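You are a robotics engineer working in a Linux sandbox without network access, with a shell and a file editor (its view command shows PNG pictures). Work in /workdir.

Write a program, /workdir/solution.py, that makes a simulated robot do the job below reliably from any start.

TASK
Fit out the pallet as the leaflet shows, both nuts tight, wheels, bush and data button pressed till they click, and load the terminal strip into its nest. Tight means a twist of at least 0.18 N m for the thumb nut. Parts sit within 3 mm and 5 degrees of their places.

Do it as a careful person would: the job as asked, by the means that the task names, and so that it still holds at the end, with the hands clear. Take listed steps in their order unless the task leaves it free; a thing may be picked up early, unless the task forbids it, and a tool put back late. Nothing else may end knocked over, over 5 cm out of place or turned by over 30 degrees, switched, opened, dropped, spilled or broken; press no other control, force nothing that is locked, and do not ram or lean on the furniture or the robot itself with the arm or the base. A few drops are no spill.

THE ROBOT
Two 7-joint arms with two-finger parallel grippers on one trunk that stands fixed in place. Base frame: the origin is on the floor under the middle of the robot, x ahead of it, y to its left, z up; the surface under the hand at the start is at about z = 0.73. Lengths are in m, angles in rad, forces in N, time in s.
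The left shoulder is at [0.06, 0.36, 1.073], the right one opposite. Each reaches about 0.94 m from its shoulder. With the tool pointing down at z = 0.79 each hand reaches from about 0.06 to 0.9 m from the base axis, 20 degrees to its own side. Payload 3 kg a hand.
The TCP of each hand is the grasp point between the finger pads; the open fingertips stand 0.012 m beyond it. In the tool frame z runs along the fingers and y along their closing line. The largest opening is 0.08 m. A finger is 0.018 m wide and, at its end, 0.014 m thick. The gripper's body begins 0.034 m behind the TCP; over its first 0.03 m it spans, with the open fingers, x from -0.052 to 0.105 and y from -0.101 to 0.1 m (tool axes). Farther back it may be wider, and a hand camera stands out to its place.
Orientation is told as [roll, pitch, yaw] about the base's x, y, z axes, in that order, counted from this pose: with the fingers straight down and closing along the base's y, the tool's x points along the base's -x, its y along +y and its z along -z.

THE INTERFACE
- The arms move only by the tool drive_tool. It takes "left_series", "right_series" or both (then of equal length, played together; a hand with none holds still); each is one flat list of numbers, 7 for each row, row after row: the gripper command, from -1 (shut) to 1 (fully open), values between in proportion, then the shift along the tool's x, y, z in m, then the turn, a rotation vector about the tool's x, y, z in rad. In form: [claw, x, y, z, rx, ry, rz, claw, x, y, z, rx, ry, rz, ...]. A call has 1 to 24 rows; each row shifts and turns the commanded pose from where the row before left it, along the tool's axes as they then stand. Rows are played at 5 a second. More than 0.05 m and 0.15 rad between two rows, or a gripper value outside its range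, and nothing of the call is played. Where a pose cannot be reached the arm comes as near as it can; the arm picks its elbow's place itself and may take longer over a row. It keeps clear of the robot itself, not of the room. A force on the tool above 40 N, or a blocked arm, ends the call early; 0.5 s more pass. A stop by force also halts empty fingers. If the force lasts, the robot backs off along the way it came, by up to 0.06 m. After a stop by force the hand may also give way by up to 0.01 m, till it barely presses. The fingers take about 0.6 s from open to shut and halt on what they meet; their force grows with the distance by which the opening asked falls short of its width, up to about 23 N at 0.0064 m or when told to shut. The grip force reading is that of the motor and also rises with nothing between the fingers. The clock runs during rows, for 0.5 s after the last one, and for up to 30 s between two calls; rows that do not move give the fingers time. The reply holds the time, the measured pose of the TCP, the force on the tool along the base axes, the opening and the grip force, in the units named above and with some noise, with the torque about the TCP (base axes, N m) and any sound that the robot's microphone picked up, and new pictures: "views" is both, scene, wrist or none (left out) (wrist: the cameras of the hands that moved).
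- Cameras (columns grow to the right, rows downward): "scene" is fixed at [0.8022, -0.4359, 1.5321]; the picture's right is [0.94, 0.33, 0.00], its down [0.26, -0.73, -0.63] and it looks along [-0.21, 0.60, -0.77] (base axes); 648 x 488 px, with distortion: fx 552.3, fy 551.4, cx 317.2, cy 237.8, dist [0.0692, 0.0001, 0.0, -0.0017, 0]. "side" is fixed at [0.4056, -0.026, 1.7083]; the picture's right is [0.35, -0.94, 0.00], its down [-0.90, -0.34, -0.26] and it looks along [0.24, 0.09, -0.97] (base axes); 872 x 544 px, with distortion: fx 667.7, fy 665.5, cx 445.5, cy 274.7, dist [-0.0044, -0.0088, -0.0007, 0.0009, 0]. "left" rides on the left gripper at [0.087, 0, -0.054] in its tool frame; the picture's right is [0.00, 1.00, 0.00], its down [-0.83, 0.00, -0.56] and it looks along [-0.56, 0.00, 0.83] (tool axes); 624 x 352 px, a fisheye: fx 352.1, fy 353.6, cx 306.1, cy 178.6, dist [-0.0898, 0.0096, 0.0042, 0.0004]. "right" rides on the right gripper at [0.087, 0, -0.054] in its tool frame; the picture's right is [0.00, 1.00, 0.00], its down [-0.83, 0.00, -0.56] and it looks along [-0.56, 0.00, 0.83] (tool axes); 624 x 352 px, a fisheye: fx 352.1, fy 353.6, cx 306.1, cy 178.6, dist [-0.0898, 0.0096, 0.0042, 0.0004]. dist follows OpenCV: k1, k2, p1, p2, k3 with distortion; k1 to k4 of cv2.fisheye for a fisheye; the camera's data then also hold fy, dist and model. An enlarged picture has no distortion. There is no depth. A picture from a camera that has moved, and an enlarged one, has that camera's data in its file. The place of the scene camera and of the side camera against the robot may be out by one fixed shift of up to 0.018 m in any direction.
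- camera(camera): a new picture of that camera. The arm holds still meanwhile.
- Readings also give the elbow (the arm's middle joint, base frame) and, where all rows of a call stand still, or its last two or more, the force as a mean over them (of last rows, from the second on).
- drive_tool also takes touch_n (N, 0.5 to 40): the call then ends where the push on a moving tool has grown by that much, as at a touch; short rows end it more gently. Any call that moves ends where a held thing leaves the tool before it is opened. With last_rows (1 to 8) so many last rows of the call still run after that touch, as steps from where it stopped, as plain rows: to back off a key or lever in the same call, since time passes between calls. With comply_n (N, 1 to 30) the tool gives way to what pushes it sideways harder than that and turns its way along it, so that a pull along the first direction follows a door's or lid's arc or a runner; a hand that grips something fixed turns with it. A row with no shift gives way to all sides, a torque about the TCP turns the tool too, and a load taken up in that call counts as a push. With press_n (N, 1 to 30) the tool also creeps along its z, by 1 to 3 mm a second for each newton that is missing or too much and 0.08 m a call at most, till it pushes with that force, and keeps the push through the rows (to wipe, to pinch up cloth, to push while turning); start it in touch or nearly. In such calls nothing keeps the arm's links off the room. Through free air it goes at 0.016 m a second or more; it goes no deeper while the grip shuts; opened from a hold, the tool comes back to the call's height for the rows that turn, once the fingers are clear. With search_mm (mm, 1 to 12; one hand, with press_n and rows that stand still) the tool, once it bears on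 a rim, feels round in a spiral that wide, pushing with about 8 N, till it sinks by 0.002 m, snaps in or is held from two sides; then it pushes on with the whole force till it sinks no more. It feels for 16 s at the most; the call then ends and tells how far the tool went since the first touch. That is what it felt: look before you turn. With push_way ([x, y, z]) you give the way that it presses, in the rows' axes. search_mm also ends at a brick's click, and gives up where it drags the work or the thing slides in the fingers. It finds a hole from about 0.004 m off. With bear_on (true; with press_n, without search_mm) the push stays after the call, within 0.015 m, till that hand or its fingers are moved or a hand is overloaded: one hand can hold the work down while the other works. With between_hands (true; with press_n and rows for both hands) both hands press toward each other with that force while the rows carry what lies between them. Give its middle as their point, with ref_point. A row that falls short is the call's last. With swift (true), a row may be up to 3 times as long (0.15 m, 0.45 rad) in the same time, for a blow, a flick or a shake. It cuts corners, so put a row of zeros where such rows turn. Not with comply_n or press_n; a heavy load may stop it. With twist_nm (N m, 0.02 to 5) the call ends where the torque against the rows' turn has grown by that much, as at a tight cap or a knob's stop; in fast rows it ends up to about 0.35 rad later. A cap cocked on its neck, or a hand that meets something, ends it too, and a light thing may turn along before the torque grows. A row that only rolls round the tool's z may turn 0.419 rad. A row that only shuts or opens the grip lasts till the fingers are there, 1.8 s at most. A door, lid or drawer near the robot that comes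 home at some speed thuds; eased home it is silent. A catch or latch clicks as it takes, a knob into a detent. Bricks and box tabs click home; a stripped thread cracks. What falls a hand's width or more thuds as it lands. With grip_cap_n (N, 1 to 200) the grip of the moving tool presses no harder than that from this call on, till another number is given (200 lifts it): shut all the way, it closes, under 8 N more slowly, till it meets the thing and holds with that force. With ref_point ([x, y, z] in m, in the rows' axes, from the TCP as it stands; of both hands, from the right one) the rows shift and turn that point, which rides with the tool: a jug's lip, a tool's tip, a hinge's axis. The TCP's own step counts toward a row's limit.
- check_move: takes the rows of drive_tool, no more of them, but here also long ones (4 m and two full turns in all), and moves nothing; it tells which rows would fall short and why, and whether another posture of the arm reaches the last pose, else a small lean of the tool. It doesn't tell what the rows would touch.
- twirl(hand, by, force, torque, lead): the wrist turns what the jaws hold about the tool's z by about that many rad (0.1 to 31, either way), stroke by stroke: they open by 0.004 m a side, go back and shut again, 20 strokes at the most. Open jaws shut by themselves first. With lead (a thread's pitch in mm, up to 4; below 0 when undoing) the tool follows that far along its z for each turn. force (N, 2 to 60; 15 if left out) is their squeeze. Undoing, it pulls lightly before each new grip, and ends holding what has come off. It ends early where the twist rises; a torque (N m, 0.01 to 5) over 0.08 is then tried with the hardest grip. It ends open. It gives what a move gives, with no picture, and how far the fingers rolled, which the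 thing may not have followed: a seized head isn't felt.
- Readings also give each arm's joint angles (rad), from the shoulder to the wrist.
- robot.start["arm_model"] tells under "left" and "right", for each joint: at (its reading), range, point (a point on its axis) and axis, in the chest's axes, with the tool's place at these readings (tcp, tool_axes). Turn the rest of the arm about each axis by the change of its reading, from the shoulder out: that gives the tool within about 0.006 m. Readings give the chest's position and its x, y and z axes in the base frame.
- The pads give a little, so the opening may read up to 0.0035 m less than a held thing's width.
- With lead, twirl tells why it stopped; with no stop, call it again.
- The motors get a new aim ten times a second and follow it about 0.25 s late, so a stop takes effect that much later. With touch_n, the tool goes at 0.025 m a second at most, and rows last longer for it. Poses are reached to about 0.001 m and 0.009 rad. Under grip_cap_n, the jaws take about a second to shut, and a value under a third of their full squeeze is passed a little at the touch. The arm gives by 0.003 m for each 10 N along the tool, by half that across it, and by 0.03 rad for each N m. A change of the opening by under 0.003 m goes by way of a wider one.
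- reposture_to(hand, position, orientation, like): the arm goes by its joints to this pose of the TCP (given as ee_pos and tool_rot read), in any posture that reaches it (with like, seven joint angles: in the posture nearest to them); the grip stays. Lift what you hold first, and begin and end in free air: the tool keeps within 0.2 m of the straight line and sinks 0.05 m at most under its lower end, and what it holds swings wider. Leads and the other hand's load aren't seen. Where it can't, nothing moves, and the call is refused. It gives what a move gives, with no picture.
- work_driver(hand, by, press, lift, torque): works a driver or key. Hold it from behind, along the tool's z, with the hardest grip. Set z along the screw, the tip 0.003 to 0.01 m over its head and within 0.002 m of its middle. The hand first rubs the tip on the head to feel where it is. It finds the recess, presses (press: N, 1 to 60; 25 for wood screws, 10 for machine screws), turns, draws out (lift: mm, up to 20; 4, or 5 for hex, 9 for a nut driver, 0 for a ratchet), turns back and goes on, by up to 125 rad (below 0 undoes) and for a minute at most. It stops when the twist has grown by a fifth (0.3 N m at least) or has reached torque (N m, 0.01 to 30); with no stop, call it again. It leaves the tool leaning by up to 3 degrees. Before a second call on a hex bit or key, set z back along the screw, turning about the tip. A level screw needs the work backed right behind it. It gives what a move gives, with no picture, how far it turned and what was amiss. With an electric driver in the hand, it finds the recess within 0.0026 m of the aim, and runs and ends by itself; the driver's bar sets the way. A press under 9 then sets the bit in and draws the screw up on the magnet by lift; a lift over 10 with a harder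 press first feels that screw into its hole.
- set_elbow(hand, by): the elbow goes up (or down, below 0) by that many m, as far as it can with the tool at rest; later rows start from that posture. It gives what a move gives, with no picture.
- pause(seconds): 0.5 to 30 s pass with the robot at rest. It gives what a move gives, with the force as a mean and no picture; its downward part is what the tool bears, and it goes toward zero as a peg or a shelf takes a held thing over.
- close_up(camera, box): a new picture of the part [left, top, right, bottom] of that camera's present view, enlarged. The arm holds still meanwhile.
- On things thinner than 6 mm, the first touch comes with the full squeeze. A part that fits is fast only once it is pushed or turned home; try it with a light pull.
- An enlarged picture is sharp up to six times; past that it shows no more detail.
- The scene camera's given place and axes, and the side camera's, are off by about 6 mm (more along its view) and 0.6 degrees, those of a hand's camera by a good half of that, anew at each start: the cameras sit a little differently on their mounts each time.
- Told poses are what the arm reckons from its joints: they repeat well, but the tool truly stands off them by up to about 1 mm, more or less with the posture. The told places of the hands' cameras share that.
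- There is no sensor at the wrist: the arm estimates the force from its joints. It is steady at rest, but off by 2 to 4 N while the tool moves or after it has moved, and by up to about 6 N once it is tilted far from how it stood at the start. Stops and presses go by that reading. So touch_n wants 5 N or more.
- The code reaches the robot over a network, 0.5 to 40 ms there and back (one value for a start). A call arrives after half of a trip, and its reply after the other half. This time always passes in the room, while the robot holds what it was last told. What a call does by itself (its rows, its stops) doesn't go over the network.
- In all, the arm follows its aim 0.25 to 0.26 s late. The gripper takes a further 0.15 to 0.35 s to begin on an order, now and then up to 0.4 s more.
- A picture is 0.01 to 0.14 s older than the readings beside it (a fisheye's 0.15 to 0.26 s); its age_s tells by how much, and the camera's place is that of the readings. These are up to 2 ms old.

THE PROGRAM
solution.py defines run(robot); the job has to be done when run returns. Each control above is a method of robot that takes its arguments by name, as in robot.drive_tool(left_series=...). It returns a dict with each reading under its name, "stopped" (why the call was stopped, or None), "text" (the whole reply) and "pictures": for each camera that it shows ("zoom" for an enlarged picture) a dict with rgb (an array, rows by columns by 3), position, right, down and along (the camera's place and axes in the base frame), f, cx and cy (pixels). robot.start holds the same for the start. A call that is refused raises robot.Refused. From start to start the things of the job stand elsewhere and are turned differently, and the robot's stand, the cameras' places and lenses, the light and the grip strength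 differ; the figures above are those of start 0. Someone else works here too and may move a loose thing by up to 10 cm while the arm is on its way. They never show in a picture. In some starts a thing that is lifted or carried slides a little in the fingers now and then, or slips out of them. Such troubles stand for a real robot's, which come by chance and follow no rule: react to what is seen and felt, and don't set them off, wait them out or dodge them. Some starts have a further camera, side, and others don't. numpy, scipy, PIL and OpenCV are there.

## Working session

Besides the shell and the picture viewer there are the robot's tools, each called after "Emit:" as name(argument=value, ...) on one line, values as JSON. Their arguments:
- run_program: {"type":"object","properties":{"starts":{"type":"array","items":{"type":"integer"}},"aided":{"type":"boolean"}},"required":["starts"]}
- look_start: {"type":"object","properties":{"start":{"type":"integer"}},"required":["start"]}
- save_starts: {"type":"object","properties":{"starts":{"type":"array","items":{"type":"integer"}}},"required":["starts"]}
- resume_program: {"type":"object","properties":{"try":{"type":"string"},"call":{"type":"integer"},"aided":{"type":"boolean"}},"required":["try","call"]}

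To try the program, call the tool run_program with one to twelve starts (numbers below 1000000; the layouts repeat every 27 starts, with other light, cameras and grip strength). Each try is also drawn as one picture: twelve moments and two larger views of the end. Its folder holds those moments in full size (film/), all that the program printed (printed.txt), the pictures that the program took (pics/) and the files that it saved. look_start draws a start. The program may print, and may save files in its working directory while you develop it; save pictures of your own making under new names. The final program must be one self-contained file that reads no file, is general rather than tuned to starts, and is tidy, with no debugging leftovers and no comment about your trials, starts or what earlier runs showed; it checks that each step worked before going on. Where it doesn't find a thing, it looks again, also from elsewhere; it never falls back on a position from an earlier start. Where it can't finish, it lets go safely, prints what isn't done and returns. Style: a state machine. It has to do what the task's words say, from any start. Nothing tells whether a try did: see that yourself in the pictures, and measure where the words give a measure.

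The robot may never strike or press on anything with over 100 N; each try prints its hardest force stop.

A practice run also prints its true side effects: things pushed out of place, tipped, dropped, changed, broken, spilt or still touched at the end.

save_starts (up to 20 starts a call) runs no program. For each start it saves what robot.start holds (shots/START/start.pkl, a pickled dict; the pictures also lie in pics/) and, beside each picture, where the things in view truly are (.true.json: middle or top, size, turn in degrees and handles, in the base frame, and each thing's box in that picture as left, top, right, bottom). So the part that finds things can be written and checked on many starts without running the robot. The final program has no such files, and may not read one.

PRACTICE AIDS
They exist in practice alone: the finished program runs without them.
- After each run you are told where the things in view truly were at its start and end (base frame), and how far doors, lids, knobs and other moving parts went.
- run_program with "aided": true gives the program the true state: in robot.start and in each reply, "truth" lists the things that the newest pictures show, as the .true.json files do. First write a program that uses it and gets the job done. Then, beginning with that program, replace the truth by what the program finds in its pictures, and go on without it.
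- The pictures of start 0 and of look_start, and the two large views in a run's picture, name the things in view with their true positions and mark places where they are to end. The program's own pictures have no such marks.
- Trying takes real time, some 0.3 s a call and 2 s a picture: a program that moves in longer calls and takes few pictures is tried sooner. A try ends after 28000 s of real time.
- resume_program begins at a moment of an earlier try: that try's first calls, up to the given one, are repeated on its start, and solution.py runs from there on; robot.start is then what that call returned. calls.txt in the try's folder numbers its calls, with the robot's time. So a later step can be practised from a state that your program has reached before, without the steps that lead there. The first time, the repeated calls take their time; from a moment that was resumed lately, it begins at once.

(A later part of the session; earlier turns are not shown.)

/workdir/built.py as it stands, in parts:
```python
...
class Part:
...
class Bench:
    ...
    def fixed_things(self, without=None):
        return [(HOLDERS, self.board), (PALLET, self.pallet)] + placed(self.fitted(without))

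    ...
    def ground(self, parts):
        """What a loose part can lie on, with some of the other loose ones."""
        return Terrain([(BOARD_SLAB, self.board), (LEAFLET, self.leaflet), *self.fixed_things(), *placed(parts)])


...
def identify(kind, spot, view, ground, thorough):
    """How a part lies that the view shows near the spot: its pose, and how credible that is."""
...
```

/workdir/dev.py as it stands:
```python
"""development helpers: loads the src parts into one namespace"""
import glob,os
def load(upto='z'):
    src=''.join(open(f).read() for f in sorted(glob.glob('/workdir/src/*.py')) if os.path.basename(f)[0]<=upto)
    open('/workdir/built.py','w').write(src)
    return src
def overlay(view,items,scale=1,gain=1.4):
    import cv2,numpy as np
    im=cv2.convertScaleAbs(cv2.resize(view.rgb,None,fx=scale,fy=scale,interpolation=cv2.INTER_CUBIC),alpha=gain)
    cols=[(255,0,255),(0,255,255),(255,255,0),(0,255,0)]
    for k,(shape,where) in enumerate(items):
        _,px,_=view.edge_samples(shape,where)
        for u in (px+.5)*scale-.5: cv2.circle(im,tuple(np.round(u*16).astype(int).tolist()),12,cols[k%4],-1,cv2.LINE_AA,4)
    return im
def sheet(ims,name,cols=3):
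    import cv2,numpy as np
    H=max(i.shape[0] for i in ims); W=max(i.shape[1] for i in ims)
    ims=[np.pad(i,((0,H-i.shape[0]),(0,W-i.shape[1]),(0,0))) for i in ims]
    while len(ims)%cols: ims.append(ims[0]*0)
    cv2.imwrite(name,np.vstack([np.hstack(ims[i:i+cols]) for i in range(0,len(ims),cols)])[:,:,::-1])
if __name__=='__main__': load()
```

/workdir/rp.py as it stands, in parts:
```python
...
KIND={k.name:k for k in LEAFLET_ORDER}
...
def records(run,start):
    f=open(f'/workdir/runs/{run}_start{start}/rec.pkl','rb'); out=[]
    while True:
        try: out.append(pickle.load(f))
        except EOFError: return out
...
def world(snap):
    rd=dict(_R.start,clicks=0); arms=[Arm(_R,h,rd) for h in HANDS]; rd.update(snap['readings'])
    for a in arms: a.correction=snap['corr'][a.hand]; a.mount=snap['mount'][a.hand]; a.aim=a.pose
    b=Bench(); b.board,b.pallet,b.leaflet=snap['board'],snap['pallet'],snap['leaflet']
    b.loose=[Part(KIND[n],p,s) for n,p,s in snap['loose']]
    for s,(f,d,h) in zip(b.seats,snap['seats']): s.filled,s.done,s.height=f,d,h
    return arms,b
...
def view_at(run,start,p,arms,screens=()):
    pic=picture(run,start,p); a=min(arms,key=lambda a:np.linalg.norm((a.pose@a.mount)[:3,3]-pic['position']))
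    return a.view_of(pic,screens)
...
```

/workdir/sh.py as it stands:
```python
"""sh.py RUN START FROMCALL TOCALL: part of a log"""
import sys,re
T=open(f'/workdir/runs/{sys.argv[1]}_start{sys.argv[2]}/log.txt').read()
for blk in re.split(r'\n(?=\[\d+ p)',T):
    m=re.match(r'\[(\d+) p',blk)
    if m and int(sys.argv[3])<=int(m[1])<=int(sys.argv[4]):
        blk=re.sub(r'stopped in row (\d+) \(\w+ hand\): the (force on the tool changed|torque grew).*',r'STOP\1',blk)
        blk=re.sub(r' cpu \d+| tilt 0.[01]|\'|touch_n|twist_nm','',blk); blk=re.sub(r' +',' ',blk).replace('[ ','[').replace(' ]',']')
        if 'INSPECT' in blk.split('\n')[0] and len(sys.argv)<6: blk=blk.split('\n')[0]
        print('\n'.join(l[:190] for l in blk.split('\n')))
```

Emit:
run_program(starts=[200,201,202,203,204,205,206,207,208,209,211,212])

```text
start 200: the program ran to its end; ended at 689 s after 388 calls; force stops 0; side effects: none; picture: runs/032_start200/film.png
truly, at the start (base frame, m): steel dowel middle [0.63, 0.145, 0.758], turned -90.0 degrees; steel dowel middle [0.695, 0.145, 0.758], turned -90.0 degrees; nest block middle [0.78, 0.215, 0.748], turned -90.0 degrees; sensor flag middle [0.7, -0.13, 0.757], turned -90.0 degrees; terminal strip middle [0.626, -0.214, 0.748], turned -99.0 degrees; corner wheel middle [0.689, 0.229, 0.746], turned 129.0 degrees; corner wheel middle [0.806, 0.377, 0.736], turned -161.0 degrees; corner wheel middle [0.695, 0.28, 0.746], turned -90.0 degrees; corner wheel middle [0.695, 0.364, 0.736], turned 18.0 degrees; thumb nut middle [0.635, -0.337, 0.738], turned 144.0 degrees; thumb nut middle [0.559, -0.053, 0.739], turned -23.0 degrees; index bush middle [0.614, 0.064, 0.75], turned -64.0 degrees; data button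 middle [0.761, -0.195, 0.75], turned 54.0 degrees; blue hose plug middle [0.682, -0.424, 0.747], turned -112.0 degrees; red hose plug middle [0.727, -0.424, 0.747], turned -112.0 degrees; pallet plate middle [0.74, 0.01, 0.763], turned -90.0 degrees
truly, at the end (base frame, m): steel dowel middle [0.758, -0.02, 0.766], turned -94.0 degrees; steel dowel middle [0.758, 0.04, 0.766], turned -108.0 degrees; nest block middle [0.74, 0.011, 0.766], turned -90.0 degrees; sensor flag middle [0.69, 0.035, 0.765], turned -90.0 degrees; terminal strip middle [0.733, 0.011, 0.776], turned -90.0 degrees; corner wheel middle [0.685, -0.058, 0.766], turned 130.0 degrees; corner wheel middle [0.793, -0.059, 0.766], turned -177.0 degrees; corner wheel middle [0.794, 0.079, 0.766], turned -90.0 degrees; corner wheel middle [0.686, 0.08, 0.766], turned 18.0 degrees; thumb nut middle [0.739, -0.052, 0.781], turned 109.0 degrees; thumb nut middle [0.74, 0.072, 0.781], turned -36.0 degrees; index bush middle [0.69, -0.015, 0.76], turned -65.0 degrees; data button middle [0.789, 0.01, 0.759], turned 54.0 degrees; blue hose plug middle [0.682, -0.424, 0.747], turned -112.0 degrees; red hose plug middle [0.727, -0.424, 0.747], turned -112.0 degrees
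The pallet is fitted out.
t 689 calls 388 mishaps 0 cpu 77 elbow y 0.39

start 201: the simulator could not run this start; take another

start 202: the program ran to its end; ended at 734 s after 406 calls; force stops 0; side effects: none; picture: runs/032_start202/film.png
truly, at the start (base frame, m): steel dowel middle [0.63, 0.195, 0.758], turned -90.0 degrees; steel dowel middle [0.695, 0.195, 0.758], turned -90.0 degrees; nest block middle [0.799, 0.374, 0.748], turned 71.0 degrees; sensor flag middle [0.7, -0.08, 0.757], turned -90.0 degrees; terminal strip middle [0.827, -0.195, 0.748], turned 174.0 degrees; corner wheel middle [0.624, 0.248, 0.746], turned -142.0 degrees; corner wheel middle [0.576, 0.025, 0.746], turned -29.0 degrees; corner wheel middle [0.693, 0.237, 0.746], turned 116.0 degrees; corner wheel middle [0.637, 0.149, 0.746], turned 130.0 degrees; thumb nut middle [0.663, -0.229, 0.747], turned -120.0 degrees; thumb nut middle [0.561, -0.046, 0.739], turned 179.0 degrees; index bush middle [0.782, -0.268, 0.74], turned 47.0 degrees; data button middle [0.547, -0.147, 0.74], turned -20.0 degrees; blue hose plug middle [0.682, -0.374, 0.747], turned -112.0 degrees; pallet kit board middle [0.7, 0.06, 0.741], turned -90.0 degrees; pallet plate middle [0.74, 0.06, 0.763], turned -90.0 degrees
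truly, at the end (base frame, m): steel dowel middle [0.757, 0.09, 0.766], turned -101.0 degrees; steel dowel middle [0.756, 0.03, 0.766], turned -87.0 degrees; nest block middle [0.739, 0.06, 0.766], turned -90.0 degrees; sensor flag middle [0.688, 0.084, 0.765], turned -90.0 degrees; terminal strip middle [0.731, 0.06, 0.776], turned -90.0 degrees; corner wheel middle [0.792, 0.129, 0.766], turned -143.0 degrees; corner wheel middle [0.684, -0.009, 0.766], turned -29.0 degrees; corner wheel middle [0.792, -0.009, 0.766], turned 132.0 degrees; corner wheel middle [0.684, 0.129, 0.766], turned 130.0 degrees; thumb nut middle [0.738, -0.002, 0.781], turned -150.0 degrees; thumb nut middle [0.738, 0.122, 0.781], turned 167.0 degrees; index bush middle [0.689, 0.034, 0.76], turned 61.0 degrees; data button middle [0.787, 0.06, 0.759], turned 10.0 degrees; blue hose plug middle [0.682, -0.374, 0.747], turned -112.0 degrees; red hose plug middle [0.727, -0.374, 0.747], turned -112.0 degrees
The pallet is fitted out.
t 734 calls 406 mishaps 0 cpu 82 elbow y 0.39

start 203: the program ran to its end; ended at 733 s after 403 calls; force stops 0; side effects: none; picture: runs/032_start203/film.png
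truly, at the start (base frame, m): steel dowel middle [0.63, 0.145, 0.758], turned -90.0 degrees; steel dowel middle [0.695, 0.145, 0.758], turned -90.0 degrees; nest block middle [0.78, 0.215, 0.748], turned -90.0 degrees; sensor flag middle [0.7, -0.13, 0.757], turned -90.0 degrees; terminal strip middle [0.573, 0.034, 0.748], turned 61.0 degrees; corner wheel middle [0.653, 0.391, 0.736], turned 58.0 degrees; corner wheel middle [0.585, 0.162, 0.746], turned 70.0 degrees; corner wheel middle [0.7, 0.312, 0.746], turned 149.0 degrees; corner wheel middle [0.69, 0.181, 0.746], turned -90.0 degrees; thumb nut middle [0.617, -0.278, 0.747], turned 78.0 degrees; thumb nut middle [0.691, -0.221, 0.747], turned -164.0 degrees; index bush middle [0.841, -0.236, 0.74], turned 61.0 degrees; data button middle [0.594, -0.129, 0.75], turned -169.0 degrees; pallet kit board middle [0.7, 0.01, 0.741], turned -90.0 degrees; pallet plate middle [0.74, 0.01, 0.763], turned -90.0 degrees; blue hose plug middle [0.682, -0.424, 0.747], turned -112.0 degrees
truly, at the end (base frame, m): steel dowel middle [0.758, -0.02, 0.766], turned -79.0 degrees; steel dowel middle [0.758, 0.04, 0.766], turned -81.0 degrees; nest block middle [0.74, 0.011, 0.766], turned -90.0 degrees; sensor flag middle [0.69, 0.034, 0.765], turned -92.0 degrees; terminal strip middle [0.733, 0.011, 0.776], turned 90.0 degrees; corner wheel middle [0.685, -0.059, 0.766], turned 59.0 degrees; corner wheel middle [0.793, -0.059, 0.766], turned 70.0 degrees; corner wheel middle [0.686, 0.079, 0.766], turned 149.0 degrees; corner wheel middle [0.794, 0.079, 0.766], turned -60.0 degrees; thumb nut middle [0.739, -0.052, 0.781], turned 50.0 degrees; thumb nut middle [0.74, 0.072, 0.781], turned 137.0 degrees; index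 bush middle [0.69, -0.016, 0.76], turned 29.0 degrees; data button middle [0.789, 0.01, 0.759], turned -154.0 degrees; blue hose plug middle [0.682, -0.424, 0.747], turned -112.0 degrees; red hose plug middle [0.727, -0.424, 0.747], turned -112.0 degrees
The pallet is fitted out.
t 733 calls 403 mishaps 0 cpu 79 elbow y 0.39

start 204: the program ran to its end; ended at 954 s after 527 calls; force stops 0; side effects: none; picture: runs/032_start204/film.png
truly, at the start (base frame, m): steel dowel middle [0.68, 0.195, 0.758], turned -90.0 degrees; steel dowel middle [0.745, 0.195, 0.758], turned -90.0 degrees; nest block middle [0.83, 0.265, 0.748], turned -90.0 degrees; sensor flag middle [0.75, -0.08, 0.757], turned -90.0 degrees; terminal strip middle [0.825, -0.095, 0.748], turned 122.0 degrees; corner wheel middle [0.65, 0.343, 0.746], turned -24.0 degrees; corner wheel middle [0.727, 0.321, 0.746], turned -171.0 degrees; corner wheel middle [0.597, 0.334, 0.736], turned -88.0 degrees; corner wheel middle [0.632, 0.213, 0.746], turned -133.0 degrees; thumb nut middle [0.627, 0.098, 0.747], turned 89.0 degrees; thumb nut middle [0.602, -0.163, 0.738], turned 151.0 degrees; index bush middle [0.799, -0.226, 0.75], turned -93.0 degrees; data button middle [0.683, -0.227, 0.75], turned 80.0 degrees; pallet kit board middle [0.75, 0.06, 0.741], turned -90.0 degrees; blue hose plug middle [0.732, -0.374, 0.747], turned -112.0 degrees; pallet plate middle [0.79, 0.06, 0.763], turned -90.0 degrees
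truly, at the end (base frame, m): steel dowel middle [0.769, 0.091, 0.766], turned -100.0 degrees; steel dowel middle [0.768, 0.03, 0.766], turned -79.0 degrees; nest block middle [0.751, 0.06, 0.766], turned -91.0 degrees; sensor flag middle [0.7, 0.084, 0.765], turned -90.0 degrees; terminal strip middle [0.744, 0.061, 0.776], turned 90.0 degrees; corner wheel middle [0.804, 0.129, 0.766], turned -25.0 degrees; corner wheel middle [0.695, -0.008, 0.766], turned -156.0 degrees; corner wheel middle [0.696, 0.13, 0.766], turned -88.0 degrees; corner wheel middle [0.803, -0.009, 0.766], turned -165.0 degrees; thumb nut middle [0.75, 0.122, 0.781], turned 84.0 degrees; thumb nut middle [0.749, -0.002, 0.781], turned 84.0 degrees; index bush middle [0.701, 0.035, 0.76], turned -122.0 degrees; data button middle [0.799, 0.06, 0.759], turned 110.0 degrees; blue hose plug middle [0.732, -0.374, 0.747], turned -112.0 degrees
PULL_PALLET: a hand missed the pallet's post
APPROACH: the nest is not where it was
The pallet is fitted out.
t 954 calls 527 mishaps 2 cpu 123 elbow y 0.39

start 205: the simulator could not run this start; take another

start 206: the simulator could not run this start; take another

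start 207: the program ran to its end; ended at 778 s after 431 calls; force stops 0; side effects: none; picture: runs/032_start207/film.png
truly, at the start (base frame, m): steel dowel middle [0.68, 0.145, 0.758], turned -90.0 degrees; steel dowel middle [0.745, 0.145, 0.758], turned -90.0 degrees; nest block middle [0.85, 0.316, 0.748], turned 7.0 degrees; sensor flag middle [0.75, -0.13, 0.757], turned -90.0 degrees; terminal strip middle [0.763, -0.336, 0.738], turned -173.0 degrees; corner wheel middle [0.621, 0.145, 0.746], turned 110.0 degrees; corner wheel middle [0.728, 0.374, 0.736], turned 142.0 degrees; corner wheel middle [0.672, 0.109, 0.746], turned -119.0 degrees; corner wheel middle [0.63, 0.205, 0.746], turned -103.0 degrees; thumb nut middle [0.787, -0.279, 0.747], turned -71.0 degrees; thumb nut middle [0.708, -0.226, 0.747], turned -99.0 degrees; index bush middle [0.676, -0.053, 0.75], turned 116.0 degrees; data button middle [0.651, 0.053, 0.75], turned -142.0 degrees; blue hose plug middle [0.732, -0.424, 0.747], turned -112.0 degrees; pallet kit board middle [0.75, 0.01, 0.741], turned -90.0 degrees; red hose plug middle [0.777, -0.424, 0.747], turned -112.0 degrees
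truly, at the end (base frame, m): steel dowel middle [0.779, 0.041, 0.766], turned -100.0 degrees; steel dowel middle [0.779, -0.02, 0.766], turned -92.0 degrees; nest block middle [0.761, 0.011, 0.766], turned -89.0 degrees; sensor flag middle [0.71, 0.034, 0.765], turned -89.0 degrees; terminal strip middle [0.755, 0.01, 0.776], turned -89.0 degrees; corner wheel middle [0.815, -0.058, 0.766], turned 111.0 degrees; corner wheel middle [0.706, 0.079, 0.766], turned 143.0 degrees; corner wheel middle [0.814, 0.08, 0.766], turned -74.0 degrees; corner wheel middle [0.707, -0.059, 0.766], turned -101.0 degrees; thumb nut middle [0.76, 0.072, 0.781], turned -161.0 degrees; thumb nut middle [0.761, -0.052, 0.781], turned -129.0 degrees; index bush middle [0.712, -0.016, 0.76], turned 102.0 degrees; data button middle [0.809, 0.011, 0.759], turned -171.0 degrees; blue hose plug middle [0.732, -0.424, 0.747], turned -112.0 degrees
The pallet is fitted out.
t 778 calls 431 mishaps 0 cpu 83 elbow y 0.40

start 208: the program ran to its end; ended at 610 s after 355 calls; force stops 0; side effects: none; picture: runs/032_start208/film.png
truly, at the start (base frame, m): steel dowel middle [0.63, 0.295, 0.758], turned -90.0 degrees; steel dowel middle [0.695, 0.295, 0.758], turned -90.0 degrees; nest block middle [0.807, 0.451, 0.748], turned 4.0 degrees; sensor flag middle [0.7, 0.02, 0.757], turned -90.0 degrees; terminal strip middle [0.58, 0.013, 0.748], turned 89.0 degrees; corner wheel middle [0.652, 0.456, 0.746], turned 76.0 degrees; corner wheel middle [0.583, 0.18, 0.746], turned -175.0 degrees; corner wheel middle [0.732, 0.343, 0.746], turned 112.0 degrees; corner wheel middle [0.617, 0.122, 0.746], turned 91.0 degrees; thumb nut middle [0.676, -0.107, 0.747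], turned -178.0 degrees; thumb nut middle [0.611, 0.232, 0.747], turned -18.0 degrees; index bush middle [0.584, -0.057, 0.75], turned 27.0 degrees; data button middle [0.731, 0.002, 0.75], turned 155.0 degrees; blue hose plug middle [0.682, -0.274, 0.747], turned -112.0 degrees; red hose plug middle [0.727, -0.274, 0.747], turned -112.0 degrees; pallet kit board middle [0.7, 0.16, 0.741], turned -90.0 degrees
truly, at the end (base frame, m): steel dowel middle [0.758, 0.13, 0.766], turned -90.0 degrees; steel dowel middle [0.758, 0.19, 0.766], turned -81.0 degrees; nest block middle [0.74, 0.16, 0.766], turned -90.0 degrees; sensor flag middle [0.69, 0.184, 0.765], turned -90.0 degrees; terminal strip middle [0.733, 0.16, 0.776], turned 90.0 degrees; corner wheel middle [0.685, 0.091, 0.766], turned 76.0 degrees; corner wheel middle [0.793, 0.091, 0.766], turned -177.0 degrees; corner wheel middle [0.685, 0.229, 0.766], turned 96.0 degrees; corner wheel middle [0.793, 0.229, 0.766], turned 91.0 degrees; thumb nut middle [0.739, 0.222, 0.781], turned 160.0 degrees; thumb nut middle [0.739, 0.098, 0.781], turned -46.0 degrees; index bush middle [0.69, 0.134, 0.76], turned 71.0 degrees; data button middle [0.788, 0.16, 0.759], turned -175.0 degrees; blue hose plug middle [0.682, -0.274, 0.747], turned -112.0 degrees; red hose plug middle [0.727, -0.274, 0.747], turned -112.0 degrees
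The pallet is fitted out.
t 610 calls 355 mishaps 0 cpu 76 elbow y 0.39

start 209: the simulator could not run this start; take another

start 211: the simulator could not run this start; take another

start 212: the program ran to its end; ended at 862 s after 482 calls; force stops 0; side effects: none; picture: runs/032_start212/film.png
truly, at the start (base frame, m): steel dowel middle [0.73, 0.145, 0.758], turned -90.0 degrees; steel dowel middle [0.795, 0.145, 0.758], turned -90.0 degrees; nest block middle [0.88, 0.215, 0.748], turned -90.0 degrees; sensor flag middle [0.8, -0.13, 0.757], turned -90.0 degrees; terminal strip middle [0.709, -0.003, 0.748], turned 38.0 degrees; corner wheel middle [0.656, 0.115, 0.736], turned -45.0 degrees; corner wheel middle [0.655, 0.066, 0.736], turned -154.0 degrees; corner wheel middle [0.783, 0.327, 0.742], turned 169.0 degrees; corner wheel middle [0.648, 0.219, 0.736], turned -161.0 degrees; thumb nut middle [0.653, -0.209, 0.738], turned -165.0 degrees; thumb nut middle [0.645, -0.126, 0.738], turned 63.0 degrees; index bush middle [0.86, -0.099, 0.75], turned -19.0 degrees; data button middle [0.648, -0.259, 0.742], turned -102.0 degrees; pallet kit board middle [0.8, 0.01, 0.741], turned -90.0 degrees; blue hose plug middle [0.782, -0.424, 0.747], turned -112.0 degrees; pallet plate middle [0.84, 0.01, 0.763], turned -90.0 degrees
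truly, at the end (base frame, m): steel dowel middle [0.777, 0.04, 0.766], turned -102.0 degrees; steel dowel middle [0.777, -0.02, 0.766], turned -73.0 degrees; nest block middle [0.758, 0.009, 0.766], turned -91.0 degrees; sensor flag middle [0.709, 0.035, 0.765], turned -91.0 degrees; terminal strip middle [0.751, 0.009, 0.776], turned 89.0 degrees; corner wheel middle [0.704, -0.058, 0.766], turned -46.0 degrees; corner wheel middle [0.812, -0.059, 0.766], turned -140.0 degrees; corner wheel middle [0.813, 0.079, 0.766], turned 90.0 degrees; corner wheel middle [0.705, 0.08, 0.766], turned -163.0 degrees; thumb nut middle [0.758, -0.052, 0.781], turned 166.0 degrees; thumb nut middle [0.759, 0.072, 0.781], turned 34.0 degrees; index bush middle [0.709, -0.015, 0.76], turned -58.0 degrees; data button middle [0.807, 0.01, 0.759], turned 136.0 degrees
The pallet is fitted out.
t 862 calls 482 mishaps 0 cpu 88 elbow y 0.40
```

```bash
cd /workdir && python lg.py 032 && python sh.py 032 204 20 130 | cut -c1-170 | head -120
```

```text
start200 gf ['26.1'] SURV dowL:6 dowL:6S nesL:6 nutR:6S Tt nutL(37/20) nutL(36/20):6S Tt wheL:6S wheL:6S wheL:6S wheL:6S butR:6S busR:6 flaR flaR:6 strR:6 INSP
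start201 gf [] SURV
start202 gf ['44.1'] SURV dowL:6 dowL:6 nesL:6 nutR:6S Tt nutL(50/30) nutL(37/20):6S Tt wheL:6 wheL wheL:6S wheL wheL:6 wheL:6 butL:6 busR busR:6 flaR flaR:6 strR strR:6 INSP
start203 gf ['40.5'] SURV dowL:6S dowL:6 nesL:6 nutR:6 Tt nutR:6 Tt wheL:6 wheL:6 wheR:6S wheL:6S butL:6 busR:6S:6S flaR:6 strR:6S INSP
start204 gf ['30.0'] SURV PULL <<53 PULL_PALLET: a hand missed the pallet's post>> RECO INSP SURV PULL dowL:6 dowL:6S nesL <<171 APPROACH: the nest is not where it was>> RECO INSP SURV nesL:6 nutL:6 Tt nutL:6 Tt wheL:6 wheL:6 wheL:6S wheR:6S butL(30/30):6S busR:6 flaR:12S:6S strR* strL:6 INSP
start205 gf [] SURV
start206 gf [] SURV
start207 gf ['22.9'] SURV busR* PULL dowL dowL:6S dowL:6 nesL:6 nutR:6 Tt nutR:6 Tt wheL:6S wheL:6 wheL:6S wheR:6 butR:6 busR:6 flaR flaR:6 strR:6 INSP
start208 gf ['27.0'] SURV dowL:6 dowL:6 nesL:6 nutL:6 Tt nutL:6 Tt wheL:6S wheL:6 wheL:6S wheL:6S butL:6 busL:6 flaL:6 strL:6 INSP
start209 gf [] SURV
start211 gf [] SURV
start212 gf ['38.4'] SURV strR* PULL dowL:6 dowL:6 nesL* nesL:6 nutL:6 Tt nutL:6 Tt wheL:6 wheL:6S wheR:6S wheL:6S butL*(50/40) butL:6S busR busR:6 flaR flaR:6 strR:6 INSP
[29 p7] 45s SURVEY
 p12 identify: nest 0.96 [830.3 265.7 746.9] yaw 0.2 from [830.6 265.4]
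 p13 identify: terminal strip 0.89 [825.9 -93.9 748.2] yaw 32.5 from [831.3 -102.5]
 p14 identify: thumb nut 0.96 [628. 97.7 748.2] tilt 1.2 yaw -78.2 from [629.1 93.9]
 p15 identify: bush 0.66 [800.4 -224.5 754.] yaw 0.0 from [809.1 -243.1]
 p16 identify: wheel 0.98 [632.1 213.4 745.9] yaw 0.0 from [633.1 210.9]
 p17 identify: wheel 0.98 [726.8 321.4 745.5] yaw 0.0 from [728.1 319.9]
 p18 identify: wheel 0.95 [596.9 334.1 735.8] yaw 0.0 from [597.1 332.9]
 p19 identify: wheel 0.96 [649.7 343.2 745.8] yaw 0.0 from [651.1 342.9]
 p21 identify: thumb nut 0.88 [602.5 -162.4 739.8] yaw 0.0 from [601.3 -160.1]
 p22 identify: data button 0.81 [684. -226.8 753.7] yaw 0.0 from [688.3 -236.1]
 p23 identify: bush 0.84 [801. -226.5 752.5] tilt 1.5 yaw -127.4 from [808.3 -236.1]
 wheel [726.8 321.4 745.5] yaw 0.0 0.98
 wheel [632.1 213.4 745.9] yaw 0.0 0.98
 thumb nut [628. 97.7 748.2] tilt 1.2 yaw -78.2 0.96
 nest [830.3 265.7 746.9] yaw 0.2 0.96
 wheel [649.7 343.2 745.8] yaw 0.0 0.96
 wheel [596.9 334.1 735.8] yaw 0.0 0.95
 dowel [680.1 195.7 758.] tilt 0.3 yaw 0.2 0.95
 dowel [744.9 195.9 758.] tilt 0.3 yaw 0.2 0.91
 terminal strip [825.9 -93.9 748.2] yaw 32.5 0.89
 thumb nut [602.5 -162.4 739.8] yaw 0.0 0.88
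 bush [801. -226.5 752.5] tilt 1.5 yaw -127.4 0.84
 flag [750.6 -78.2 757.] tilt 0.3 yaw 0.6 0.81
 data button [684. -226.8 753.7] yaw 0.0 0.81
 board [746.1 60.3 740.] yaw 0.3 pallet [790.4 60.2 757.] yaw 0.2 leaflet [893.4 61.6 730.] yaw -0.0
[53 p24] 78s CHOOSE
[53 p24] 78s PULL_PALLET
 [58] l {: 9} [736.7 129.3 772.8] F[-0.5 -1. -0.9] Tz 0.0 op 23.8 
 [61] PRED right from -278 pred -258 got -305 q [0.2 0.9 0.4 1.4 -0.4 0.9 -0.8] -> [-0. 1.3 0.9 1.1 -0.9 1.2 -0.7]
 [62] r {: 9} [736.2 -9.3 772.] F[-1. -0.8 1.] Tz -0.03 op 23.4 
 MISHAP a hand missed the pallets post
[64 p24] 103s RECOVER
[68 p24] 111s INSPECT
[86 p25] 138s SURVEY
 p30 identify: nest 0.95 [830.5 265.9 747.] yaw 0.1 from [830.7 264.6]
 p31 identify: terminal strip 0.90 [826. -93.7 748.2] yaw 32.5 from [831.1 -102.]
 p32 identify: thumb nut 0.93 [628. 98.1 748.4] tilt 1.8 yaw -67.0 from [628.7 94.1]
 p33 identify: bush 0.66 [800.3 -224.1 754.1] yaw 0.0 from [808.7 -243.9]
 p34 identify: wheel 0.98 [632.4 213.6 745.9] yaw 0.0 from [632.7 211.1]
 p35 identify: wheel 0.98 [727.1 321.7 745.6] yaw 0.0 from [727.7 320.1]
 p36 identify: wheel 0.97 [597. 334.2 735.6] yaw 0.0 from [596.7 333.1]
 p37 identify: wheel 0.96 [650. 343.4 745.8] yaw 0.0 from [650.7 343.1]
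 p39 identify: thumb nut 0.90 [602.6 -162.2 739.8] yaw 0.0 from [601.4 -160.3]
 p40 identify: data button 0.85 [684.2 -226.6 753.8] yaw 0.0 from [688.4 -236.3]
 p41 identify: bush 0.81 [801.1 -226.5 752.4] tilt 1.7 yaw -126.1 from [808.4 -235.3]
 [108] ELBOW left [6.2 39.3 139.8] -> [5.9 38.1 139.9] dq 0.006 dp [0.1 -0.4 -0.5] t 170.4 
 [109] ELBOW left [5.9 38.1 139.9] -> [5.6 37.2 139.9] dq 0.028 dp [0. -0.4 0.6] t 171.5 
 [110] ELBOW left [5.6 37.2 139.9] -> [5.4 35.8 140.] dq 0.004 dp [0. -0.1 0.6] t 172.6 
 [111] ELBOW left [5.4 35.8 140.] -> [5.1 34.6 139.9] dq 0.007 dp [0. -0.3 0.7] t 173.7 
 wheel [727.1 321.7 745.6] yaw 0.0 0.98
 wheel [632.4 213.6 745.9] yaw 0.0 0.98
 wheel [597. 334.2 735.6] yaw 0.0 0.97
 wheel [650. 343.4 745.8] yaw 0.0 0.96
 nest [830.5 265.9 747.] yaw 0.1 0.95
 thumb nut [628. 98.1 748.4] tilt 1.8 yaw -67.0 0.93
 dowel [744.9 196.1 758.] tilt 0.3 yaw 0.2 0.92
 dowel [680.3 196. 758.] tilt 0.3 yaw 0.2 0.90
 thumb nut [602.6 -162.2 739.8] yaw 0.0 0.90
 terminal strip [826. -93.7 748.2] yaw 32.5 0.90
 data button [684.2 -226.6 753.8] yaw 0.0 0.85
 flag [750.6 -77.8 757.] tilt 0.4 yaw 0.5 0.81
 bush [801.1 -226.5 752.4] tilt 1.7 yaw -126.1 0.81
 board [746.6 59.9 740.] yaw 0.3 pallet [790.5 60.1 756.9] yaw 0.1 leaflet [894.1 61.1 730.] yaw -0.1
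[115 p42] 180s CHOOSE
[115 p42] 180s PULL_PALLET
 [120] l {: 9} [736.6 129.1 772.8] F[-1. 1.4 0.5] Tz -0.18 op 23.8 
 [123] PRED right from -259 pred -242 got -283 q [0.3 0.9 0.2 1.4 -0.2 0.9 -0.9] -> [0.1 1.2 0.6 1.1 -0.7 1.1 -0.8]
 [124] r {: 9} [736.8 -9.2 772.3] F[0.9 0.2 0.8] Tz -0.14 op 23.8 
 [127] l {} [735.7 128.1 773.9] F[-0.2 -0.6 -8.7] Tz -0.07 op 7.9 
 [134] ELBOW right [19.4 -37.2 137.1] -> [19.1 -36. 137.2] dq 0.010 dp [0.4 0.4 0.] t 221.9 
 [135] ELBOW right [19.1 -36. 137.2] -> [18.9 -35.4 137.3] dq 0.034 dp [0.2 0.4 0.1] t 223.0 
 [136] ELBOW right [18.9 -35.4 137.3] -> [18.6 -34.4 137.4] dq 0.006 dp [0.2 -0. -0.2] t 224.1 
 [137] ELBOW right [18.6 -34.4 137.4] -> [18.4 -33.9 137.4] dq 0.039 dp [0.2 0.3 0.1] t 225.2 
 [138] ELBOW right [18.4 -33.9 137.4] -> [18.3 -33.4 137.5] dq 0.075 dp [0.2 0.2 0.] t 228.0 
 [139] PRED right from -335 pred -335 got -347 q [0. 0.1 0.3 2.3 -0.1 0.7 -0.4] -> [-0.1 -0.5 0. 2.7 0. 1. -0.1]
 p43 measure_pallet: [750.8 60.4 756.9] yaw 0.3 0.90
 board [746.6 59.9 740.] yaw 0.3 pallet [750.8 60.4 756.9] yaw 0.3 leaflet [894.1 61.1 730.] yaw -0.1
```

```bash
cd /workdir && for s in 201 205 206 209 211; do echo "== $s"; ls -la --time-style=full-iso runs/032_start$s | awk '{print $5,$7,$9}' | tr '\n' ';'; echo; tail -3 runs/032_start$s/log.txt | cut -c1-150; cat runs/032_start$s/printed.txt 2>/dev/null | tail -3; done; free -m; dmesg 2>/dev/null | tail -5; cat /sys/fs/cgroup/memory.events /sys/fs/cgroup/memory.max /sys/fs/cgroup/memory.peak 2>/dev/null; ls -la --time-style=full-iso runs/032_start204/log.txt runs/032_start208/log.txt; df -h /workdir | tail -1
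```

```text
== 201
  ;4096 21:35:19.656036931 .;4096 21:36:06.356038901 ..;4096 21:38:18.345722911 .link;1137 21:38:14.492044306 log.txt;34910 21:36:51.496688521 mov.pkl;4096 21:38:18.345268660 pics;0 21:35:18.956060481 printed.txt;33719 21:38:14.492044306 rec.pkl;120344 21:35:18.319000956 solution.py;
  p17 identify: wheel 0.99 [644.4  49.1 746. ] tilt 0.0 yaw 0.0 from [645.7  45.3]
  p18 identify: wheel 0.99 [732.8 388.4 735.7] tilt 0.0 yaw 0.0 from [728.7 385.3]
  p19 identify: wheel 0.99 [672.2 404.2 735.8] tilt 0.0 yaw 0.0 from [668.7 401.3]
== 205
  ;4096 21:34:35.476035068 .;4096 21:36:06.356038901 ..;4096 21:38:25.120044754 .link;1478 21:38:01.348043751 log.txt;45712 21:38:14.116044290 mov.pkl;4096 21:38:25.062443745 pics;0 21:34:34.984035047 printed.txt;54449 21:38:01.348043751 rec.pkl;120344 21:34:34.457075273 solution.py;
  p22 identify: thumb nut 0.95 [639.8 -88.5 749.9] tilt 0.0 yaw 0.0 from [641.2 -92.6]
  p23 identify: data button 0.79 [ 594.2 -192.2  743.7] tilt 0.0 yaw 0.0 from [ 593.2 -190.6]
  p24 identify: bush 0.78 [ 874.7 -220.4  751.9] tilt 1.3 yaw -124.7 from [ 883.2 -229.6]
== 206
  ;4096 21:36:06.728038917 .;4096 21:36:06.356038901 ..;4096 21:38:32.968045085 .link;784 21:38:17.368044427 log.txt;34910 21:37:34.688042627 mov.pkl;4096 21:38:25.088044753 pics;0 21:36:05.937970925 printed.txt;15357 21:38:17.368044427 rec.pkl;120344 21:36:05.295127255 solution.py;
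  p13 identify: thumb nut 0.66 [ 573.8 -142.4  748. ] tilt 2.2 yaw -57.0 from [ 574.  -147.4]
  p14 identify: data button 0.76 [ 785.  -178.6  754.1] tilt 0.0 yaw 0.0 from [ 796.  -197.4]
  p15 identify: bush 0.70 [ 731.8 -182.4  754.1] tilt 0.0 yaw 0.0 from [ 740.  -199.4]
== 209
  ;4096 21:35:20.044036948 .;4096 21:36:06.356038901 ..;4096 21:38:27.516044855 .link;1212 21:38:17.540044434 log.txt;38053 21:37:59.816043687 mov.pkl;4096 21:38:25.062229815 pics;0 21:35:18.814172080 printed.txt;38602 21:38:17.540044434 rec.pkl;120344 21:35:18.136496485 solution.py;
  p18 identify: wheel 0.97 [656.8  99.  745.8] tilt 0.0 yaw 0.0 from [657.2  96.1]
  p20 identify: terminal strip 0.56 [ 781.3 -307.7  745.5] tilt 9.7 yaw 48.2 from [ 778.1 -308.2]
  p21 identify: thumb nut 0.99 [ 769.8 -181.4  747.9] tilt 1.5 yaw 140.2 from [ 772.2 -184. ]
== 211
  ;4096 21:36:08.120038976 .;4096 21:36:06.356038901 ..;4096 21:38:18.772044486 .link;600 21:38:15.208044336 log.txt;37676 21:37:45.008043062 mov.pkl;4096 21:38:18.755137753 pics;0 21:36:06.986184955 printed.txt;7301 21:38:15.208044336 rec.pkl;120344 21:36:06.373548957 solution.py;
[29 p7] 48s cpu 2 SURVEY
  p12 identify: nest 0.91 [829.1 264.  747. ] tilt 0.0 yaw -0.2 from [830.  262.9]
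  p13 identify: thumb nut 0.90 [595.6 148.2 739.8] tilt 0.0 yaw 0.0 from [594.5 149.9]
               total        used        free      shared  buff/cache   available
Mem:            3984         317        3748          13          84        3667
Swap:              0           0           0
-rw-r--r-- 1 agent agent 27648 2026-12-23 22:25:45.756164567 +0000 runs/032_start204/log.txt
-rw-r--r-- 1 agent agent 17441 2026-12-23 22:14:54.480137098 +0000 runs/032_start208/log.txt
/dev/vda        252G  5.0G   77G   7% /
```

```bash
cd /workdir && python sh.py 032 204 150 175 | cut -c1-170 | head -30; grep -n "missed the pal" -B6 runs/032_start204/log.txt | cut -c1-200 | head; sed -n 60,66p runs/032_start204/calls.txt | cut -c1-250
```

```text
[151 p46] 248s INSERT
 [153] l {: 6} [769.1 90.6 777.5] F[-0.8 0. 3.1] Tz -0.07 op 7.3 STOP6
[155 p46] 256s CHECK
 p47 measure_pallet: [751.1 59.8 757.1] yaw 0.3 0.86
 p47 measure_seated: dowel 0.73 [-0.2 0. 0.1] [0.1 0. 0.]
[156 p47] 256s CHOOSE
 dowel [744.9 196.1 758.] tilt 0.3 yaw 0.2 left -> (18.5, -30) cost 1.5 w 8.0 play 5 lean 10/10
[156 p47] 256s APPROACH
 p48 look_again: 0.91 [0. -0.3 -0.1] [-0.1 0. 0.]
[158 p48] 259s GRASP
 [160] l {: 9} [744.3 195.8 771.] F[-1.4 0.4 1.1] Tz 0.01 op 18.2 
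[162 p48] 266s CARRY
 p49 measure_held: [-0.4 0.2 0.1] [-0.2 -0.7 0.] op 6.9 gf 29.8
 p50 measure_pallet: [751. 60.2 757.2] yaw 0.3 1.00
 target [769.6 30.3 765.7] yaw -119.8 tool z goal 778.6
[165 p50] 269s INSERT
 [167] l {: 6} [768.5 30.6 787.3] F[-0.4 -0.8 1.2] Tz 0.03 op 6.9 STOP3
 [168] l {press_n: 9, search_mm: 3} [768.2 31. 778.9] F[-1.1 -0.1 3.] Tz -0.1 op 6.9 the left tool went since the first touch: [-0.0004, 0.0003, -0.0085] | stopped in row
[170 p50] 279s CHECK
 p51 measure_pallet: [750.9 60.1 756.9] yaw 0.3 0.96
 p51 measure_seated: dowel 0.79 [-0. -0.1 -0.1] [0.2 0.4 -0.]
[171 p51] 279s CHOOSE
 nest [830.5 265.9 747.] yaw 0.1 left -> (0, 0) cost 4.3 w 56.0 play 5 lean 0/0
[171 p51] 279s APPROACH
 p52 identify: nest 0.20 [835.4 281.6 748.] yaw 1.8 from [830.5 265.9]
 p52 look_again: 0.19 [5.1 10. 1.] [-0. -0. 1.7]
 MISHAP the nest is not where it was
[174 p52] 284s RECOVER
32-  board [746.1  60.3 740. ] tilt 0.0 yaw 0.3 pallet [790.4  60.2 757. ] tilt 0.1 yaw 0.2 leaflet [893.4  61.6 730. ] tilt 0.0 yaw -0.0
33-[53 p24] 78s cpu 21 CHOOSE
34-[53 p24] 78s cpu 21 PULL_PALLET
35-    [58] l {'touch_n': 9} [736.7 129.3 772.8] F[-0.5 -1.  -0.9] Tz 0.0 op 23.8 
36-    [61] PRED right from -278 pred -258 got -305 q [ 0.2  0.9  0.4  1.4 -0.4  0.9 -0.8] -> [-0.   1.3  0.9  1.1 -0.9  1.2 -0.7]
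37-    [62] r {'touch_n': 9} [736.2  -9.3 772. ] F[-1.  -0.8  1. ] Tz -0.03 op 23.4 
38:  MISHAP a hand missed the pallet's post
60 94.1 s drive_tool
61 97.4 s drive_tool
62 100.4 s drive_tool
63 101.8 s drive_tool
64 103.0 s drive_tool
65 105.3 s drive_tool
66 107.4 s drive_tool
```

```bash
cd /workdir && cat > t24.py <<'E'
from rp import *
import resource
rss=lambda:resource.getrusage(resource.RUSAGE_SELF).ru_maxrss//1024
print('start',rss()); keep=[]
for name,snap,args,res in records('032','204')[:12]:
    if name=='identify':
        arms,b=world(snap); v=view_at('032','204',snap['pics'],arms,b.fixed_things()); k=KIND[args[0][1]]
        r=identify(k,args[1][1],v,b.ground([]),False); keep.append(Part(k,*r,v))
        print(k.name,v.rgb.shape,{b:(m.dtype.name,m.nbytes>>20) for b,m in v.edge_maps.items()},round(r[1],2),rss())
E
OMP_NUM_THREADS=1 python t24.py; cat > solution.py <<'E'
def run(robot):
    r = robot.start
    print({k: v for k, v in r.items() if 'opening' in k or 'finger' in k or k == 'time_s'})
    r = robot.pause(seconds=1)
    print({k: v for k, v in r.items() if 'opening' in k or 'finger' in k or k == 'time_s'})
E
```

```text
start 99
nest (624, 624, 3) {2: ('float32', 11)} 0.96 201
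terminal strip (624, 624, 3) {1: ('float32', 11)} 0.89 224
thumb nut (624, 624, 3) {1: ('float32', 11)} 0.96 248
bush (624, 624, 3) {1: ('float32', 11)} 0.66 259
wheel (624, 624, 3) {2: ('float32', 11)} 0.98 283
wheel (624, 624, 3) {3: ('float32', 11)} 0.98 307
wheel (624, 624, 3) {2: ('float32', 11)} 0.95 319
wheel (624, 624, 3) {2: ('float32', 11), 3: ('float32', 11)} 0.96 343
thumb nut (624, 624, 3) {1: ('float32', 11)} 0.88 366
data button (624, 624, 3) {1: ('float32', 11)} 0.81 378
bush (624, 624, 3) {1: ('float32', 11)} 0.84 402
```

Emit:
resume_program(try="032_start204", call=64)

```text
start 204: the program ran to its end; ended at 105 s after 1 calls; force stops 0; side effects: pl plate is still touched; picture: runs/033_start204/film.png
truly, at the start (base frame, m): steel dowel middle [0.68, 0.195, 0.758], turned -90.0 degrees; steel dowel middle [0.745, 0.195, 0.758], turned -90.0 degrees; nest block middle [0.83, 0.265, 0.748], turned -90.0 degrees; sensor flag middle [0.75, -0.08, 0.757], turned -90.0 degrees; terminal strip middle [0.825, -0.095, 0.748], turned 122.0 degrees; corner wheel middle [0.65, 0.343, 0.746], turned -24.0 degrees; corner wheel middle [0.727, 0.321, 0.746], turned -171.0 degrees; corner wheel middle [0.597, 0.334, 0.736], turned -88.0 degrees; corner wheel middle [0.632, 0.213, 0.746], turned -133.0 degrees; thumb nut middle [0.627, 0.098, 0.747], turned 89.0 degrees; thumb nut middle [0.602, -0.163, 0.738], turned 151.0 degrees; index bush middle [0.799, -0.226, 0.75], turned -93.0 degrees; data button middle [0.683, -0.227, 0.75], turned 80.0 degrees; pallet kit board middle [0.75, 0.06, 0.741], turned -90.0 degrees; blue hose plug middle [0.732, -0.374, 0.747], turned -112.0 degrees; pallet plate middle [0.79, 0.06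, 0.763], turned -90.0 degrees
truly, at the end (base frame, m): steel dowel middle [0.68, 0.195, 0.758], turned -90.0 degrees; steel dowel middle [0.745, 0.195, 0.758], turned -90.0 degrees; nest block middle [0.83, 0.265, 0.748], turned -90.0 degrees; sensor flag middle [0.75, -0.08, 0.757], turned -90.0 degrees; terminal strip middle [0.825, -0.095, 0.748], turned 122.0 degrees; corner wheel middle [0.65, 0.343, 0.746], turned -24.0 degrees; corner wheel middle [0.727, 0.321, 0.746], turned -172.0 degrees; corner wheel middle [0.597, 0.334, 0.736], turned -88.0 degrees; corner wheel middle [0.632, 0.213, 0.746], turned -134.0 degrees; thumb nut middle [0.627, 0.098, 0.747], turned 89.0 degrees; thumb nut middle [0.602, -0.163, 0.738], turned 151.0 degrees; index bush middle [0.799, -0.226, 0.75], turned -93.0 degrees; data button middle [0.683, -0.227, 0.75], turned 80.0 degrees; pallet kit board middle [0.75, 0.06, 0.741], turned -90.0 degrees; pallet plate middle [0.79, 0.06, 0.763], turned -90.0 degrees; pallet leaflet middle [0.99, 0.06, 0.863], turned -91.0 degrees
{'time_s': 103.0, 'left_opening': 0.0079, 'left_finger_force': 29.6, 'right_opening': 0.0116, 'right_finger_force': 30.2}
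{'time_s': 104.6, 'left_opening': 0.0079, 'left_finger_force': 29.8, 'right_opening': 0.0116, 'right_finger_force': 29.9}
```

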